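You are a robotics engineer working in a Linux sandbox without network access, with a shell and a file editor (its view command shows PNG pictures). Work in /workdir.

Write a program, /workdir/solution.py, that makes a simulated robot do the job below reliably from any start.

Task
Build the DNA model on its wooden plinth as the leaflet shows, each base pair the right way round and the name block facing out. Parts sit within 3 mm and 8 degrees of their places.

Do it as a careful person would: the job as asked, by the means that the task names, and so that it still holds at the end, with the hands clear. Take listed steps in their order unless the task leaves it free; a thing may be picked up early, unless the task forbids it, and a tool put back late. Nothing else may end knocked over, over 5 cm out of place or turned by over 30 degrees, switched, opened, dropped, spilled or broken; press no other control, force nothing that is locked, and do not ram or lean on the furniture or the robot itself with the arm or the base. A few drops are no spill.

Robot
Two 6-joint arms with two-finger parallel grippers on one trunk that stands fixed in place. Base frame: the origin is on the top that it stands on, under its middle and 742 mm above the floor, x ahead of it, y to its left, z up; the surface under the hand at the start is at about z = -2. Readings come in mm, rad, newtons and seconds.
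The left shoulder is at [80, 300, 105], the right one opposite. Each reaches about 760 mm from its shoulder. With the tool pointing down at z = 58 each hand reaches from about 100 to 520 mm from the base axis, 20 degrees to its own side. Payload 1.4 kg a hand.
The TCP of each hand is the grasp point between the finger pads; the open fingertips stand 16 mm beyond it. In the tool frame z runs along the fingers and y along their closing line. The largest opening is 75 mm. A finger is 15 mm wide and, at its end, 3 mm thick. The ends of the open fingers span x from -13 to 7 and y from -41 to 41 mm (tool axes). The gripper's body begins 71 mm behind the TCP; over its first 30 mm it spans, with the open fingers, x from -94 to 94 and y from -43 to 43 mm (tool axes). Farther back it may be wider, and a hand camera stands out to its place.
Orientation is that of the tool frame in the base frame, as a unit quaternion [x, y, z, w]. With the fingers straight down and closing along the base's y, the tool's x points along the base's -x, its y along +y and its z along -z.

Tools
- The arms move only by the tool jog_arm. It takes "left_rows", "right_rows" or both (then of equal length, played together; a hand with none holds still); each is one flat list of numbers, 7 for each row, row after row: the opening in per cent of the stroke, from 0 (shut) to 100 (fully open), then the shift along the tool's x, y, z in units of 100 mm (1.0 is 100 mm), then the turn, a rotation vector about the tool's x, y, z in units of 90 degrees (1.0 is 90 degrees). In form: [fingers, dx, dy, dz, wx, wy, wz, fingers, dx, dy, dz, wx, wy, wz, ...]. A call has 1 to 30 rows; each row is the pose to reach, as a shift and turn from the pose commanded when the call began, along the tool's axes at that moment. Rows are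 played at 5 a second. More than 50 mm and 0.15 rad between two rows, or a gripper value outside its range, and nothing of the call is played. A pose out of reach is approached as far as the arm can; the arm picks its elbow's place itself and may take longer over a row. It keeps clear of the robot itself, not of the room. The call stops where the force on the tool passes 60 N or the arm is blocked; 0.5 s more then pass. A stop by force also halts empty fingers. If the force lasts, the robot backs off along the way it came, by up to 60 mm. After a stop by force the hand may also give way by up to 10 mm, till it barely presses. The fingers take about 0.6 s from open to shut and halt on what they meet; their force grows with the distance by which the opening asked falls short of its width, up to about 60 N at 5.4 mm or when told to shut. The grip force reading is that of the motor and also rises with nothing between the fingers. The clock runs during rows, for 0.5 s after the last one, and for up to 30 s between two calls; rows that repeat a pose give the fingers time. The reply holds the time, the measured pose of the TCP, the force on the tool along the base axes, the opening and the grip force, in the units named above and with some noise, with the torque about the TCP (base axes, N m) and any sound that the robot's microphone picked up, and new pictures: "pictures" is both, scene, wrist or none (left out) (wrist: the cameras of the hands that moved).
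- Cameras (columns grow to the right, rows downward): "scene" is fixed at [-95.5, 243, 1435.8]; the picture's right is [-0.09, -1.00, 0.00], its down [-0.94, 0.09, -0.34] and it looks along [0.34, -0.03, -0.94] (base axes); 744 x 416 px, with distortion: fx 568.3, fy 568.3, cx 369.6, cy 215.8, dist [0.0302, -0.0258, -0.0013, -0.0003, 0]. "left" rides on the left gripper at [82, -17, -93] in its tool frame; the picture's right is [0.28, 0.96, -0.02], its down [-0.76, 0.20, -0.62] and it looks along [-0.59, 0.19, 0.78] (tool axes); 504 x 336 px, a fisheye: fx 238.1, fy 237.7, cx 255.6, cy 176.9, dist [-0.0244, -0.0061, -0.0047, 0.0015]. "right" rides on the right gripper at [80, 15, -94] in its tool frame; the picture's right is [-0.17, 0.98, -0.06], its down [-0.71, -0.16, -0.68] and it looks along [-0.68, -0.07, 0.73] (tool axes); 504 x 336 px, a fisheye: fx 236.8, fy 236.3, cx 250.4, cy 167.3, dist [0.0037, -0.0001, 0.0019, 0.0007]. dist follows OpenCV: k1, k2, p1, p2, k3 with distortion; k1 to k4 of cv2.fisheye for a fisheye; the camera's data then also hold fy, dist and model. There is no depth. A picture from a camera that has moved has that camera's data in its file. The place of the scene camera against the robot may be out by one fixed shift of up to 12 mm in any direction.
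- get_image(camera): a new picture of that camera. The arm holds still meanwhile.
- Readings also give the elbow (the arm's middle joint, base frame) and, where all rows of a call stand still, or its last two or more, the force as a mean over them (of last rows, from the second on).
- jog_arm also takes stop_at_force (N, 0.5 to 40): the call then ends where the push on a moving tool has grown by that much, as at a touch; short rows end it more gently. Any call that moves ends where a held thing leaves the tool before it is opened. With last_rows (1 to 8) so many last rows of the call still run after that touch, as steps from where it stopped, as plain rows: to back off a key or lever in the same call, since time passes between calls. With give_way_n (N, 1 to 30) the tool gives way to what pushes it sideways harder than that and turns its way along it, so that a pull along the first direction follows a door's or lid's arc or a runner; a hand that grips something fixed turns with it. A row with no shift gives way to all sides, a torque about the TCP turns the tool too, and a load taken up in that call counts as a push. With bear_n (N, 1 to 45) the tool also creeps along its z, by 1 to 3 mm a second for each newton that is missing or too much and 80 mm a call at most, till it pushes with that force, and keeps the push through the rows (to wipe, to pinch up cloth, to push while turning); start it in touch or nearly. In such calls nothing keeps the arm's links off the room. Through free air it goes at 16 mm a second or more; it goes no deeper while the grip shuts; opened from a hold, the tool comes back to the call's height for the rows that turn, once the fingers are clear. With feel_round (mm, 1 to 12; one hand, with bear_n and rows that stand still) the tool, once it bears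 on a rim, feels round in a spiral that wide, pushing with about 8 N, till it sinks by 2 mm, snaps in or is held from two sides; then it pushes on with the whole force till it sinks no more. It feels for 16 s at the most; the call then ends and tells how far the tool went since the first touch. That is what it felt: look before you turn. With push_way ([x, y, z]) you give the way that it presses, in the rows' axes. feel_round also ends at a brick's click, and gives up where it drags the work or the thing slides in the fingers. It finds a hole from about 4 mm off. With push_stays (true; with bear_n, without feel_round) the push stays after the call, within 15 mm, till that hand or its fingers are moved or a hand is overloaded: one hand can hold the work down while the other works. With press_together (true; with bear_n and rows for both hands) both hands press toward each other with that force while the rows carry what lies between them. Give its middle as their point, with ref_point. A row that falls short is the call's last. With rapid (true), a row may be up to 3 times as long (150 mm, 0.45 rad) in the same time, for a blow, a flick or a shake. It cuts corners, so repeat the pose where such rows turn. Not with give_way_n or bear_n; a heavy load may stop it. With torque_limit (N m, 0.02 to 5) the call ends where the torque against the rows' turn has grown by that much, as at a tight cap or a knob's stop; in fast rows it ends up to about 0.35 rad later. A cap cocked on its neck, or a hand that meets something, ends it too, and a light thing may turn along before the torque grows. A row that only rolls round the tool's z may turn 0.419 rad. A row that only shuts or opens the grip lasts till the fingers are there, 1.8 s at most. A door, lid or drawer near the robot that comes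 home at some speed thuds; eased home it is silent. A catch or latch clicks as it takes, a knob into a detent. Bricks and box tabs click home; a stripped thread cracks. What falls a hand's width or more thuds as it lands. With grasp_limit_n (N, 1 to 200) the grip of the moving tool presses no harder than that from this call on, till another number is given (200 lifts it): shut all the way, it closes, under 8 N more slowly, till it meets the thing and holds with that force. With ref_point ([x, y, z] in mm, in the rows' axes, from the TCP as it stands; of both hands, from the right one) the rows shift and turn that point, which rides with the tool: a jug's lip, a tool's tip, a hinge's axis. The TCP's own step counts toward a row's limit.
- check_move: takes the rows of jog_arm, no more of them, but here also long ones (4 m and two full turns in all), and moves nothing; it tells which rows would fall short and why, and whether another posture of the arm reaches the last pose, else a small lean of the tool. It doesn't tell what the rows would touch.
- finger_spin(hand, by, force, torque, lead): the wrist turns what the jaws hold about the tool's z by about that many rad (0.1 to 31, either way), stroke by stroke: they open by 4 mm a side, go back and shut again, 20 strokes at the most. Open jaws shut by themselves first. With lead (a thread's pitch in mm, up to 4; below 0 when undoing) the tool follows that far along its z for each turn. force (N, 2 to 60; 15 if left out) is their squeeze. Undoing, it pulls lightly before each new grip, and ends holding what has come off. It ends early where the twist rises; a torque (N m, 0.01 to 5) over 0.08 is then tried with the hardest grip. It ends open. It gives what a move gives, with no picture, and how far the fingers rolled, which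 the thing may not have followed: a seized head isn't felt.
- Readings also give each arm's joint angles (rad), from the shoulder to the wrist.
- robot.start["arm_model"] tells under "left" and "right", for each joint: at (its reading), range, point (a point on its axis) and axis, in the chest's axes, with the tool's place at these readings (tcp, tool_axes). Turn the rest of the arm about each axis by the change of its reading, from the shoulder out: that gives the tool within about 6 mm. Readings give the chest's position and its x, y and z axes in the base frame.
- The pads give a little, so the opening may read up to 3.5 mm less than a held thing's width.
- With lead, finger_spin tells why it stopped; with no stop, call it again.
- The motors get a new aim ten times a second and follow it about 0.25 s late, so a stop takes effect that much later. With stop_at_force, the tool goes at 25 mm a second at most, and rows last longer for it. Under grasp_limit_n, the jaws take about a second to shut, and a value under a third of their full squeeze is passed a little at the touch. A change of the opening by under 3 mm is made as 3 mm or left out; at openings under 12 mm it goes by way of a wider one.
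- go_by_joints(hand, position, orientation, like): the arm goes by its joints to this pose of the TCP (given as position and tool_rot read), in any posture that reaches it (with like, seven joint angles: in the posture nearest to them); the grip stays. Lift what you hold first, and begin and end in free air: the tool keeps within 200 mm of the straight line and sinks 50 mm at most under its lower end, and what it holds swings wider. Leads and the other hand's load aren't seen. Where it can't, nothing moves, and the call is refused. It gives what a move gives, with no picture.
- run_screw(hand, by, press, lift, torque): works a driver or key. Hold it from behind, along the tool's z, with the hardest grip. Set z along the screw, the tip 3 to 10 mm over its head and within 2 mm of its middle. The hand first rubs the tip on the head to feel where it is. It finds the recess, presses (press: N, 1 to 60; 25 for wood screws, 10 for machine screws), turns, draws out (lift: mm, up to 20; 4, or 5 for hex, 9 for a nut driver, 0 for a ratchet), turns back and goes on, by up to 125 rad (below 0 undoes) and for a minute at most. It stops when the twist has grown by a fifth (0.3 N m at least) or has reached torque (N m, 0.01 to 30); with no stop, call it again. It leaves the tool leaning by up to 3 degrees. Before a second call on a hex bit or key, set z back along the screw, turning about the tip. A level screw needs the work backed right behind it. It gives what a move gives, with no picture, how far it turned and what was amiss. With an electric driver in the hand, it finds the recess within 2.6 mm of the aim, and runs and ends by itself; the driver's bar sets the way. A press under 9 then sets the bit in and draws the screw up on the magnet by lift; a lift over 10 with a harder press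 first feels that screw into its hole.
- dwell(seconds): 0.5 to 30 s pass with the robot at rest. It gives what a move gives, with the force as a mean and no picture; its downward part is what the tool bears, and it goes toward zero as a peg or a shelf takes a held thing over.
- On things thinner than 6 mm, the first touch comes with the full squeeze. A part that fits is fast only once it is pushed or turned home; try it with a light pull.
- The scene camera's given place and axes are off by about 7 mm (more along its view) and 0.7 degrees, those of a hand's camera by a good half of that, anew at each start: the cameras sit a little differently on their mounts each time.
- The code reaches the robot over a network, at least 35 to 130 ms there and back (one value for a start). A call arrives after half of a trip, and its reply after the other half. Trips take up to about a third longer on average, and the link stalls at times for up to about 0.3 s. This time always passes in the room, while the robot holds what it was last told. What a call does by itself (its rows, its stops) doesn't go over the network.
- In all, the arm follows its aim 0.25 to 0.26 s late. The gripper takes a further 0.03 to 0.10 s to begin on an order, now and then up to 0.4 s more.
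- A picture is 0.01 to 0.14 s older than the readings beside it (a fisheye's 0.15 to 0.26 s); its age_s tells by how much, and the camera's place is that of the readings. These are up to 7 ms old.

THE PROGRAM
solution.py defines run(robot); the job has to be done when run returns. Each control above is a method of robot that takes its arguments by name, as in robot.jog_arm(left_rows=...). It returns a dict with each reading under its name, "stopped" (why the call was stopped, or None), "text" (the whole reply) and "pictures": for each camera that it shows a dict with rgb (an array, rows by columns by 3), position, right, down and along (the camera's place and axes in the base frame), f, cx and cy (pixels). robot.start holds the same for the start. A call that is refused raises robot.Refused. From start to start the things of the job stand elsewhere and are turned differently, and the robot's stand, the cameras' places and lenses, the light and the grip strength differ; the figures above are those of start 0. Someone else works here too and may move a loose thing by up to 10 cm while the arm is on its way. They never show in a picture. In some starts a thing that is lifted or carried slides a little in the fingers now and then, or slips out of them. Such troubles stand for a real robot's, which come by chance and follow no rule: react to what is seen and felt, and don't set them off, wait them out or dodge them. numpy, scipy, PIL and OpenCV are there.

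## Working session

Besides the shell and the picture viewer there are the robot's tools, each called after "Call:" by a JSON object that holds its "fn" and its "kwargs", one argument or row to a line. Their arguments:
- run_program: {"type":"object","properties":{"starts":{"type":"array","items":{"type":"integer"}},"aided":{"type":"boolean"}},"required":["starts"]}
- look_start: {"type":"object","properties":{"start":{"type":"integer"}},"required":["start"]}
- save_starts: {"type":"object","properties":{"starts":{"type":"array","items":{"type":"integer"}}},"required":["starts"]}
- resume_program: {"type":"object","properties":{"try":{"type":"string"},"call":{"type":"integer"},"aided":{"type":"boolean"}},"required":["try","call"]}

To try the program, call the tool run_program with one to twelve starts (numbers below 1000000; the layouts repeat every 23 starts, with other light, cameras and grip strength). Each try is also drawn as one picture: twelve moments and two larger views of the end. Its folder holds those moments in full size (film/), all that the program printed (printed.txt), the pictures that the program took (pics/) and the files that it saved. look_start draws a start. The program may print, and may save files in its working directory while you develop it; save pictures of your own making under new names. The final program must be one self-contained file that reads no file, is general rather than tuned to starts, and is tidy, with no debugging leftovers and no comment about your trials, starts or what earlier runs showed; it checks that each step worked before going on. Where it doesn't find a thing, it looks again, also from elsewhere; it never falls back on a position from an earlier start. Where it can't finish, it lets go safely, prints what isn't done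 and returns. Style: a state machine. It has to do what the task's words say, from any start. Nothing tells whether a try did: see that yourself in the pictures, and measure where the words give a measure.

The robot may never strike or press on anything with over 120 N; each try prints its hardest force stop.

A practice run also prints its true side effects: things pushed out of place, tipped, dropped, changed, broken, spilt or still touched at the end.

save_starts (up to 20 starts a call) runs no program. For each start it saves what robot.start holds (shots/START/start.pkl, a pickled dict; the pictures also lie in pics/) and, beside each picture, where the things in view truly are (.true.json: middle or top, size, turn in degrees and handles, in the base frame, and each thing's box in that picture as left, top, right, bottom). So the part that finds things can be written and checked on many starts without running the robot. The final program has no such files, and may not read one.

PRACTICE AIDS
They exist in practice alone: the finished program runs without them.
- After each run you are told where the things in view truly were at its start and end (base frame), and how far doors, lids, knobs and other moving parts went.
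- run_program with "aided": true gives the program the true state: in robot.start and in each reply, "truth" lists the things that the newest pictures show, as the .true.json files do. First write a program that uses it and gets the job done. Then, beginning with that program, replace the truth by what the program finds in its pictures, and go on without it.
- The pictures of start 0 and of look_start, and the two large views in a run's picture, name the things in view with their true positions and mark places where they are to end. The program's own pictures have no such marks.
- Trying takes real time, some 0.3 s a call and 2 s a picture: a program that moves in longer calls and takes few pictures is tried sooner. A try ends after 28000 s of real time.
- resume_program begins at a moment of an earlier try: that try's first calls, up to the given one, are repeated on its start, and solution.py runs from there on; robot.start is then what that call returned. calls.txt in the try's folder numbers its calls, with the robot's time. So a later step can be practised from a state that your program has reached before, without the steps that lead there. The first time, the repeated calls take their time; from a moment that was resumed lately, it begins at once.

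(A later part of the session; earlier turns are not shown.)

```bash
cd /workdir && ls && wc -l src/*.py && cat dev/drop.py dev/flip.py dev/rec.py dev/mk.sh dev/keep.sh dev/tr.sh
```

```text
dev
pics
runs
shots
solution.py
src
start0
view
    90 src/a_geometry.py
   154 src/b_solids.py
   114 src/c_kit.py
   240 src/d_view.py
    84 src/f_kinematics.py
   110 src/g_arm.py
   317 src/h_world.py
   308 src/i_look.py
   140 src/j_leaflet.py
   165 src/k_room.py
   296 src/l_plan.py
   199 src/m_skills.py
   486 src/n_machine.py
  2703 total
# harness: opens the fingers at a random row of some carries
import sys
_play=play; DROPS=[]
def play(robot,scripts,look=False):
    rng=globals().setdefault('RNG',np.random.default_rng(int(np.asarray(robot.start['pictures']['left']['rgb']).sum())))
    f=sys._getframe(); names=[]
    while f: names.append(f.f_code.co_name); f=f.f_back
    (arm,script),*_=scripts.items()
    if 'carry' in names and BUILDER.move.step and len(script)>7 and rng.random()<PDROP:
        k=min(int((len(script)-1)*rng.random()**.45),len(script)-2); g=arm.gap+10
        print('  HARNESS DROP',len(REC.log),BUILDER.move.part.kind.name,k,len(script),arm.kin.tool(script[k][0])[:3,3].round())
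        script=script[:k]+[(p,g) for p,_ in script[k:k+2]]; script+=[(script[-1][0],g)]*3+[(script[-1][0],0)]*3
        r={**_play(robot,{arm:script},False),'stopped':'harness drop'}; return r
    return _play(robot,scripts,look)
PDROP=0.22
# harness: believes one pair of each kind to lie face down, so that the rescue truly turns it over; stops after base pair 3
def _flip(s):
    if s.steps[0].part and not hasattr(s,'flipped'):
        s.flipped=1
        for k in PAIRS:
            p=min(s.world.loose(k),key=lambda p:min(abs(np.linalg.norm(p.pose()[:2,3]-h.arm.kin.base[:2])-380) for h in s.world.hands))
            p.put(p.parent,p.local@shift(z=PAIR_HEIGHT*s.world.size)@turn(x=np.pi),spread(1,1))
    if s.steps[6].part: s.moves=999
_wrap(Builder,'choose',_flip)


import pickle, traceback, time
np.set_printoptions(precision=2,suppress=True,linewidth=200)
VERBOSE=False
def DEBUG(*a):
    f=lambda x: f'{x[:3]} {x[3:]/DEG}' if isinstance(x,np.ndarray) and x.shape==(6,) else f'{x:.2f}' if isinstance(x,float) else x
    x=''
    if a[0] in('approach','align','insert','released'):
        m=BUILDER.move; lk=BUILDER.body.looks[-1]; q=lambda p:(lambda f:f'{f.quality:.2f}/{f.count}' if f else '-')(lk.fits.get(p) or lk.misfits.get(p))+'!'*(p not in lk.fits)
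        x=f'F {m.hand.arm.force} q {q(m.part)} {q(m.step.under.part if m.step and m.step.under else BUILDER.world.plinth)}'
    print(f'  [{len(REC.log)-1}]',*map(f,a),x)
def _wrap(cls,name,before):
    old=getattr(cls,name)
    def new(self,*a,**k): before(self,*a,**k); return old(self,*a,**k)
    setattr(cls,name,new)
def _b(s): global BUILDER; BUILDER=s
_wrap(Builder,'run',_b)
def _a(s):
    m=s.move; G=m.grip
    print(f'[{len(REC.log)-1}] t={REC.last["clock"]:.0f} MOVE',m.hand.arm.side,m.part.kind.name,m.part.pose()[:3,3].round(),'->',m.step.name if m.step else 'RESCUE tilt %.0f'%(tilt_of(m.part.pose())/DEG) if m.spot is None else m.spot[:2,3].round(),f'w {m.width:.1f} lean {np.arcsin(G[2,0])/DEG:.0f}')
_wrap(Builder,'approach',_a)
_wrap(World,'lose',lambda s,p:DEBUG('LOSE',p.kind.name,p.pose()[:3,3].round(),p.sightings))
_wrap(World,'add',lambda s,k,T,*a:len(REC.log)>8 and DEBUG('ADD',k.name,T[:3,3].round(),tilt_of(T)/DEG))
_wrap(Builder,'search',lambda s:DEBUG('SEARCH',[k.name for k in s.missing()]))
class Rec:
    def __init__(s,robot):
        s.r=robot; s.log=[]; s.start=robot.start; s.Refused=robot.Refused; s.add('start',{},robot.start); s.last=robot.start
    def add(s,n,k,o):
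        if isinstance(o,dict): o={**o,'pictures':{c:{a:b for a,b in p.items() if a!='rgb'}|{'sum':int(np.asarray(p['rgb']).sum())} for c,p in (o.get('pictures') or {}).items()}}
        s.log.append((n,k,o))
    def __getattr__(s,n):
        def f(**k):
            try: o=getattr(s.r,n)(**k)
            except s.Refused as e:
                s.add(n,k,str(e)); print('REFUSED',n,e); raise
            s.add(n,k,o)
            if 'clock' in o: s.last=o
            if o.get('stopped'): print('STOPPED',len(s.log)-1,o['stopped'])
            for l in o.get('text','').split('\n'):
                if not l.startswith(('clock','left_','right_','chest','left joints','right joints')) and '.png' not in l and l.strip() and not l.startswith(('stop','every row')): print('  TEXT',len(s.log)-1,l[:200])
            return o
        return f
_run=run
def run(robot):
    global REC
    import sys
    REC=R=Rec(robot); so=sys.stdout; sys.stdout=f=open('trace.txt','w')
    try: _run(R)
    except Exception: print(traceback.format_exc())
    finally: pickle.dump(R.log,open('log.pkl','wb')); sys.stdout=so; f.close()
    L=open('trace.txt').read().split('\n'); print(sum('MOVE' in l for l in L),'moves',sum('Setback' in l for l in L),'setbacks;',L[-2][:70])
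cd /workdir; cat src/*.py dev/rec.py $@ > solution.py; python -c "import ast;ast.parse(open('solution.py').read())"; cp solution.py /tmp/last_solution.py
cd /workdir; n=$(ls runs | tail -1 | cut -d_ -f1); for d in runs/${n}_*; do cp -n solution.py $d/; done; echo $n
for r in $@; do echo "== $r"; grep -v "approach \|align \|insert \|released \|direct cost\|block guess\|lettering\|route \|thumb\|final \|slid " runs/$r/trace.txt | cut -c1-${W:-120}; done
```

```bash
cd /workdir && cat src/n_machine.py
```

```text
# ---------------------------------------------------------------------------
# The state machine
# ---------------------------------------------------------------------------


class Builder:
    """Each state is a method that does one thing, checks it and returns the next state."""

    MOST_SETBACKS, MOST_SEARCHES, MOST_MOVES = 10, 14, 90
    PRESSES = (26, 35, 45, 45)

    def __init__(self, robot):
        self.robot, self.body = robot, Body(robot)
        self.world = self.body.world
        self.planner = Planner(self.world)
        self.steps = leaflet_steps(STRAND)
        self.move, self.no_block_at, self.model_in_doubt = None, [], False
        self.setbacks = self.searches = self.moves = self.presses = 0

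    def run(self):
        state = self.survey
        while state:
            try:
                state = state()
            except (Setback, self.robot.Refused) as trouble:
                print("Setback:", trouble)
                self.setbacks += 1
                state = self.recover if self.setbacks <= self.MOST_SETBACKS + 4 else self.finish

    # -- Finding things ------------------------------------------------------

    def survey(self):
        """Both hands look over the table from high up."""
        body, world = self.body, self.world
        for hand in body.hands:
            hand.arm.get_in_step()
        for view in ((35, 300, 200, 16), (-35, 300, 200, 16), (-50, 170, 160, 4), (0, 170, 160, 4),
                     (50, 170, 160, 4)):
            body.perform({hand: [(posture, FULL_GAP) for posture in hand.arm.paced([hand.overview(*view)], 38)]
                          for hand in body.hands}, look=True)
        world.leaflet = find_leaflet(world, body.looks)
        for look in body.looks:
            world.curiosity *= 1 - 0.7 * body.view_merits(look.hand, look.camera()[None], self.cells(), UP, 330)[0]
        self.look_for_block(body.looks)
        return self.choose

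    def cells(self):
        return np.c_[self.world.cells, np.full(len(self.world.cells), self.world.floor)]

    def look_for_block(self, looks):
        place = find_block(self.world, looks, self.no_block_at)
        if place is not None:
            block = self.world.add(BLOCK, place)
            self.world.belief.forget(block, spread((2.5, 2.5, 0.1), (0.1, 0.1, 3)))

    def missing(self):
        """The kinds of which fewer loose parts are known than the open steps need."""
        wanted = [PLINTH] + [step.kind for step in self.steps if not step.part]
        return [kind for kind in KINDS if len(self.world.loose(kind)) < wanted.count(kind)]

    def search(self):
        """One more look at the table, where a missing part is most likely."""
        self.searches += 1
        self.world.curiosity *= 1 - 0.7 * self.body.view(self.cells(), UP, self.world.curiosity, 330)
        if BLOCK in self.missing():
            self.look_for_block(self.body.looks[-1 - min(self.searches, 3):])
        return self.choose

    def read_lettering(self, block):
        """Looks at one of the block's long sides; returns that side and whether the name is on it."""
        for _ in range(3):
            normals = np.outer((-1, 1), block.pose()[:3, 1])
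            self.body.view(block.pose()[:3, 3] + 8 * normals + 10 * UP, normals, np.ones(2), 190)
            if block not in self.world.parts:
                break
            if self.body.sees(block):
                side, named = lettering(self.body.looks[-1], block)
                if named is not None:
                    return side, named
        return None, False

    def find_front(self):
        """Finds out which side of the name block bears the name, and makes that its -y side."""
        block = self.world.handled = self.world.loose(BLOCK)[0]
        side, named = self.read_lettering(block)
        if side is None:
            self.no_block_at.append(block.pose()[:2, 3])
            self.give_up_on(block)
        if named == (side > 0):
            block.put(block.parent, block.local @ turn(z=np.pi), spread((1, 1, 0.1), (0.1, 0.1, 1)))
        block.turn_known = True
        return self.choose

    def study(self):
        """A closer look at a part of which it is not yet sure how it lies."""
        part = self.world.handled
        part.studies += 1
        self.body.view_anew(part)
        self.confirm(part)
        return self.choose

    def confirm(self, part):
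        """Makes sure that a part is where it is believed to be, if need be by looking from elsewhere."""
        for _ in range(2):
            if part in self.world.parts and not self.body.sees(part):
                self.body.view_anew(part)
        if not self.body.sees(part):
            self.give_up_on(part)

    def lose(self, part):
        self.searches = 0
        if part in self.world.parts:
            self.world.lose(part)

    def give_up_on(self, part):
        self.lose(part)
        raise Setback("the %s is not where it was" % part.kind.name)

    # -- Deciding ------------------------------------------------------------

    def choose(self):
        """Decides on the next move toward the first open step of the leaflet."""
        world, planner, self.move = self.world, self.planner, None
        step = next((step for step in self.steps if not step.part), None)
        if self.setbacks > self.MOST_SETBACKS or self.moves > self.MOST_MOVES:
            return self.finish
        if step is None or self.model_in_doubt:
            return self.inspect
        parts, world.sought = world.loose(step.kind), set(self.missing())
        needed_now = not (parts and world.plinth)
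        if world.sought and self.searches < (self.MOST_SEARCHES if needed_now else 3):
            return self.search
        if needed_now:
            print("The %s was not found." % (step.kind if world.plinth else PLINTH).name)
            return self.finish
        for part in filter(world.is_astray, world.parts):
            world.handled = part
            if not part.studies:
                return self.study
            self.move = planner.rescue(part)
            if self.move:
                return self.approach
        parts = [part for part in parts if not world.is_astray(part)]
        if not parts:
            raise Setback("no hand can get at the fallen %s" % step.kind.name)
        if step.kind is BLOCK and not parts[0].turn_known:
            return self.find_front
        if step.snug and parts[0].parent is world.plinth and parts[0].turn_known:
            return self.bring_thumb
        hemmed = planner.hemmed_in()
        urgent = ([part for part in parts if part.parent is world.plinth]
                  or [part for part in parts if part in hemmed])
        self.move = planner.supply(step, urgent) if urgent else None
        if step.under and step.under.under:
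            for part in hemmed:
                self.move = self.move or (planner.clear_away(part) if part.relays < 2 else None)
        self.move = self.move or planner.supply(step, parts)
        for part in parts:
            self.move = self.move or planner.rescue(part)
        if not self.move:
            raise Setback("no hand can bring %s to its place" % step.name)
        world.handled = self.move.part
        return self.approach if world.handled.top_known or world.handled.studies > 3 else self.study

    # -- Taking a part -------------------------------------------------------

    def approach(self):
        """Brings the open jaws down around the part, by sight."""
        body, move = self.body, self.move
        hand, part = move.hand, move.part
        body.make_way_for(hand)
        self.moves += 1
        hover, low = hand.reach(np.array([shift(*PICK_HOVER * move.way) @ part.pose(), part.pose()]), move.grip)[0]
        if not body.set_out(hand, hover, move.width + JAW_PLAY, look=True, onward=[low]):
            hand.troubles.append(hand.bound_for)
            return self.choose
        for tolerance in (0.0, 2.0, 2.2, 2.5, 3.2):
            if not body.sees(part):
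                self.give_up_on(part)
            off = (hand.jaws.pose() @ inverse(move.grip) - part.pose())[:3, 3]
            DEBUG("approach", off)
            short = off @ move.way
            if np.linalg.norm(off - short * move.way) < 1.4 * tolerance and abs(short) < tolerance:
                return self.grasp
            way = [shift(*share * short * move.way) @ part.pose() for share in (0.8, 0.1, 0.0)]
            body.glide(hand, way, move.grip, 6, look=True)
        raise Setback("the jaws do not get around the %s" % part.kind.name)

    def holds(self):
        return abs(self.move.hand.arm.gap + 1 - self.move.width) < 3.5

    def grasp(self):
        """Shuts the jaws, checks the width between them and lifts."""
        move = self.move
        hand, part = move.hand, move.part
        tips = shift(z=14)
        miss = to_twist(inverse(hand.jaws.pose() @ tips) @ part.pose() @ move.grip @ tips)
        self.body.set_jaws(hand, 0.0)
        if not self.holds():
            raise Setback("the jaws did not shut on the %s" % part.kind.name)
        # The pads centre the part and square it with themselves.
        in_jaws = tips @ from_twist(miss * (1, 0, 1, 0, 1, 0)) @ inverse(move.squared @ tips)
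        part.put(hand.jaws, in_jaws @ turn(z=move.twin_turn), spread(0.7, 0.7))
        rescued = move.step is None and move.spot is None
        self.body.rise(hand, PICK_HOVER, move.way, look=rescued)
        if rescued:
            return self.seek_refuge
        return self.carry if part.turn_known else self.find_slot

    def seek_refuge(self):
        """Picks a spot in the open for the held part, to start afresh with it from there."""
        move = self.move
        self.check_load()
        move.step, move.spot, move.way = None, self.planner.refuge(move.hand, move.part), UP
        return self.carry

    def find_slot(self):
        """Shows the cap's underside to the other hand's camera, to learn how its slot lies."""
        hand, cap = self.move.hand, self.move.part
        for _ in range(4):
            self.body.present(hand, cap)
            yaw, match = slot_in(self.body.looks[-1], cap)
            DEBUG("slot", yaw / DEG, match)
            self.body.make_way_for(hand)
            if match > 0.6:
                cap.put(hand.jaws, cap.local @ turn(z=yaw), spread(0.7, 0.7))
                self.move.spot, cap.turn_known = self.move.spot @ turn(z=yaw), True
                return self.carry
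        raise Setback("the slot in the cap does not show")

    # -- Putting it in its place ---------------------------------------------

    def goal(self):
        step = self.move.step
        return seat_of(self.world, step) @ shift(z=step.snug * self.world.size) if step else self.move.spot

    def entry(self):
        return self.move.step.entry * self.world.size

    def offset(self):
        """The twist from the goal to the part."""
        off = to_twist(inverse(self.goal()) @ self.move.part.pose())
        off[5] = wrap(off[5], self.move.part.kind.fit_symmetry)
        return off

    def check_load(self):
        if not self.holds():
            raise Setback("the %s has slipped out of the fingers" % self.move.part.kind.name)

    def model(self):
        return [self.world.plinth] + [step.part for step in self.steps if step.part]

    def sees_seat(self):
        return any(map(self.body.sees, self.model()[-2:]))

    def steer(self, offsets, step, look=False, touching=False):
        """Takes the held part through poses relative to its goal."""
        if touching:
            self.world.jolt(1.0)
        self.body.glide(self.move.hand, [self.goal() @ T for T in offsets], inverse(self.move.part.local),
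                        step, look, touching)

    def carry(self):
        """Takes the part over its goal, and checks that both are as expected."""
        body, move = self.body, self.move
        height = self.entry() + SEAT_HOVER if move.step else PICK_HOVER
        for higher in (0, 10, 20):
            posture, lean = move.hand.reach(shift(z=height + higher) @ self.goal(), inverse(move.part.local))
            if lean == np.inf:
                raise Setback("the %s cannot be put down with this grip" % move.part.kind.name)
            body.travel(move.hand, posture, look=True)
            self.check_load()
            if np.linalg.norm((move.part.pose() - self.goal())[:2, 3]) > 12:
                continue
            if not move.step:
                return self.set_down
            if body.sees(move.part) and self.sees_seat():
                return self.align
        self.model_in_doubt = not self.sees_seat()
        raise Setback("the %s and its place do not show as they should" % move.part.kind.name)

    def set_down(self):
        """Stands the part on the table, to be taken again."""
        body, world, move = self.body, self.world, self.move
        hand, part = move.hand, move.part
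        if Room(world, hand).clearance(carried(move.spot[None], part.shape.beads(8) * world.size), 5)[0] < 5:
            raise Setback("the spot for the %s is no longer free" % part.kind.name)
        body.glide(hand, [shift(z=z) @ move.spot for z in (6, 2, -1.5)], inverse(part.local), 5)
        if is_flat(inverse(world.table.pose()) @ move.spot):
            part.relays += 1
            part.put(world.table, shift(*part.pose()[:2, 3]) @ turn(z=yaw_of(part.pose())),
                     spread((1, 1, 0.1), (0.1, 0.1, 1.5)))
            self.let_go()
        else:
            # It settles as it will, and has to be found anew.
            body.set_jaws(hand, move.width + JAW_PLAY)
            self.lose(part)
            body.rise(hand, 2 * PICK_HOVER, unit(0.2 * UP - hand.jaws.pose()[:3, 2]), look=True)
        return self.choose

    def align(self):
        """Centres the part just above its seat, by sight."""
        tolerance = 0.5 if self.move.part.kind is BLOCK else 0.9
        for gap in (3.5, 2.5, 2.0, 2.0):
            self.steer([shift(z=self.entry() + gap)], 4, look=True)
            self.check_load()
            off = self.offset()
            DEBUG("align", off)
            miss = np.abs(off[[0, 1, 5]] / (1, 1, 1.2 * DEG)).max() if self.body.sees(self.move.part) else np.inf
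            if miss < tolerance:
                break
        if miss > 5:
            raise Setback("the %s does not come to hang over its seat" % self.move.part.kind.name)
        return self.insert

    def insert(self):
        """Lowers the part with a light push, and eases it about where it catches."""
        move = self.move
        # Every further attempt comes down a little differently.
        miss = from_twist(self.body.chance.normal(0, spread((0.4, 0.4, 0), (0, 0, 1))) * min(move.attempts, 2))
        move.attempts += 1
        if move.part.kind is CAP:
            # The cap's shadow on its seat would pass for a slide in the fingers.
            self.world.handled = None
        self.steer([miss @ shift(z=self.entry() + 1), miss @ shift(z=self.entry() - 4)], 1.5)
        catches = 0
        for _ in range(8):
            height = self.offset()[2]
            aim = max(height - 7, -3.0)
            self.steer([shift(z=aim)], 2, look=aim < -2, touching=True)
            DEBUG("insert", aim, self.offset())
            if self.offset()[2] < 1.3 and aim < -2:
                return self.release
            if self.offset()[2] > height - 2:
                catches += 1
                if catches > 2:
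                    break
                angles = np.arange(10) * np.pi / 4
                circle = [shift(1.8 * catches * np.cos(a), 1.8 * catches * np.sin(a), aim + 2)
                          @ turn(z=1.5 * catches * DEG * np.sin(1.5 * a)) for a in angles]
                self.steer(circle + [shift(z=aim + 2)], 4, look=True, touching=True)
        if move.step.snug or self.offset()[2] < 0.62 * self.entry():
            # What has entered its seat may drop home; a snug part may have bound, and would lift its seat.
            return self.release
        self.steer([shift(z=self.entry() + 8)], 3, look=True, touching=True)
        if move.attempts >= 4:
            raise Setback("%s does not go home" % move.step.name)
        return self.align

    def let_go(self):
        self.body.set_jaws(self.move.hand, self.move.width + JAW_PLAY)
        self.body.rise(self.move.hand, PICK_HOVER - 6, look=True)
        self.confirm(self.move.part)

    def sits(self):
        off = self.offset()
        return np.abs(off[:3]).max() < 2.0 and np.linalg.norm(off[3:]) < 5 * DEG

    def release(self):
        """Lets go, and checks from above that the part sits in its place."""
        step, part, plinth = self.move.step, self.move.part, self.world.plinth
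        part.put(plinth, inverse(plinth.pose()) @ self.goal(),
                 spread((0.7, 0.7, 0.5 + step.snug / 4), (0.4, 0.4, 1.2)))
        self.let_go()
        DEBUG("released", self.offset(), part.local[:2, 3])
        if step.snug:
            return self.bring_thumb
        if not self.sits():
            self.body.view_anew(part)
            DEBUG("released", self.offset(), "second look")
        if not self.sits():
            raise Setback("%s does not sit right" % step.name)
        return self.tick_off

    def bring_thumb(self):
        """Brings a level hand over the cap, to press it as a thumb would: that cannot buckle the helix."""
        cap = self.world.loose(CAP)[0]
        move = self.move = self.planner.thumb(self.steps[-1], cap, max(self.PRESSES))
        self.body.make_way_for(move.hand)
        self.body.travel(move.hand, move.hand.reach(self.world.top_of(cap, PICK_HOVER), move.grip)[0], 0.0, look=True)
        return self.press

    def press(self):
        """Presses the cap, harder each time, and sees from the side how far it has gone."""
        body, world, move = self.body, self.world, self.move
        hand, cap = move.hand, move.part
        force = self.PRESSES[min(self.presses, len(self.PRESSES) - 1)] - 4
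        self.presses += 1
        body.glide(hand, [world.top_of(cap, 8)], move.grip, 5, look=True)
        body.glide(hand, [world.top_of(cap)], move.grip, 2)
        body.push(hand, (1, 2, 3, 4))
        off = (hand.jaws.pose() @ inverse(move.grip) - world.top_of(cap))[:3, 3]
        DEBUG("thumb on", off, hand.arm.force)
        bears = np.abs(off[:2]).max() < 4 and off[2] > -7
        body.push(hand, np.r_[np.linspace(2, force, 13), force, np.linspace(force, -4, 13)] if bears else (-2, -4))
        world.belief.loosen(cap, spread((0.3, 0.3, 3), 0.3))
        body.glide(hand, [world.top_of(cap, 20)], move.grip, 6, look=True)
        height = to_twist(inverse(seat_of(world, move.step)) @ cap.pose())[2]
        DEBUG("insert", height)
        last = self.presses >= len(self.PRESSES)
        if not body.sees(cap):
            self.confirm(cap)
            raise Setback("the cap's gap does not show")
        if height < (2.6 if last else 1.3):
            return self.tick_off
        if height > move.step.snug + 1.5 and self.presses > 1:
            cap.turn_known, self.presses = False, 0
            raise Setback("the cap's slot does not take the peg")
        return self.finish if last else self.press

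    def tick_off(self):
        self.move.step.part, self.move.part.built_in = self.move.part, True
        self.setbacks = self.searches = 0
        return self.choose

    # -- Setbacks and the end ------------------------------------------------

    def recover(self):
        """Gets the hand into free air; what it still holds is stood on the table to start afresh."""
        move, world = self.move, self.world
        if move is None:
            return self.search
        hand, part = move.hand, move.part
        hand.troubles.append(hand.bound_for)
        if world.load_of(hand) and self.holds():
            self.body.rise(hand, 20, move.way, look=True)
            return self.seek_refuge
        if world.load_of(hand):
            if move.step and np.linalg.norm(self.offset()[:2]) < 4:
                # It slipped out right over its seat, and may have fallen into it.
                return self.release
            self.lose(part)
        self.move = None
        self.body.set_jaws(hand, move.width + JAW_PLAY)
        self.body.rise(hand, PICK_HOVER, move.way, look=True)
        return self.choose

    def inspect(self):
        """Looks at the model from two sides. Steps whose parts have come off it are open again."""
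        body, world = self.body, self.world
        world.jolt(3.0 if self.model_in_doubt else 0.5)
        evidence = dict.fromkeys(self.model(), 0.0)
        around = about(2, np.arange(0, 360, 30) * DEG) @ unit(np.array([2, 0, 1]))
        points = np.repeat([world.top_of(part)[:3, 3] for part in evidence], len(around), axis=0)
        weights = np.ones(len(points))
        for _ in range(2):
            weights *= 1 - body.view(points, np.resize(around, points.shape), weights, 280)
            for part in evidence:
                evidence[part] += body.looks[-1].evidence(part)
        DEBUG("inspect", np.round(list(evidence.values())).astype(int).tolist())
        self.model_in_doubt = max(evidence.values()) <= 0
        if self.model_in_doubt:
            raise Setback("the plinth is not where it was")
        for step in [step for step in reversed(self.steps) if step.part]:
            if evidence[step.part] > -10:
                break
            world.lose(step.part)
            step.part, self.presses = None, 0
        return self.finish if self.steps[-1].part else self.choose

    def faults(self):
        """What is not as the leaflet shows it."""
        for step in self.steps:
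            if not step.part:
                yield "%s is not in" % step.name
                continue
            off = to_twist(inverse(sized(step.place, self.world.size)) @ step.part.local)
            mm, degrees = np.linalg.norm(off[:3]), np.linalg.norm(off[3:]) / DEG
            DEBUG("final", step.name, off) if mm > 1.5 or degrees > 3 else 0
            if mm > 3 or degrees > 8:
                yield "%s sits %.1f mm and %.0f degrees off" % (step.name, mm, degrees)

    def finish(self):
        """Puts down what is still held, takes the hands clear and tells what is not done."""
        try:
            for hand in filter(self.world.load_of, self.body.hands):
                self.body.put_down_here(hand)
            self.body.make_way_for(None)
        except (Setback, self.robot.Refused) as trouble:
            print("The hands stay where they are:", trouble)
        faults = list(self.faults())
        print("Not done: %s." % "; ".join(faults) if faults else "The model is built.")


def run(robot):
    Builder(robot).run()
```

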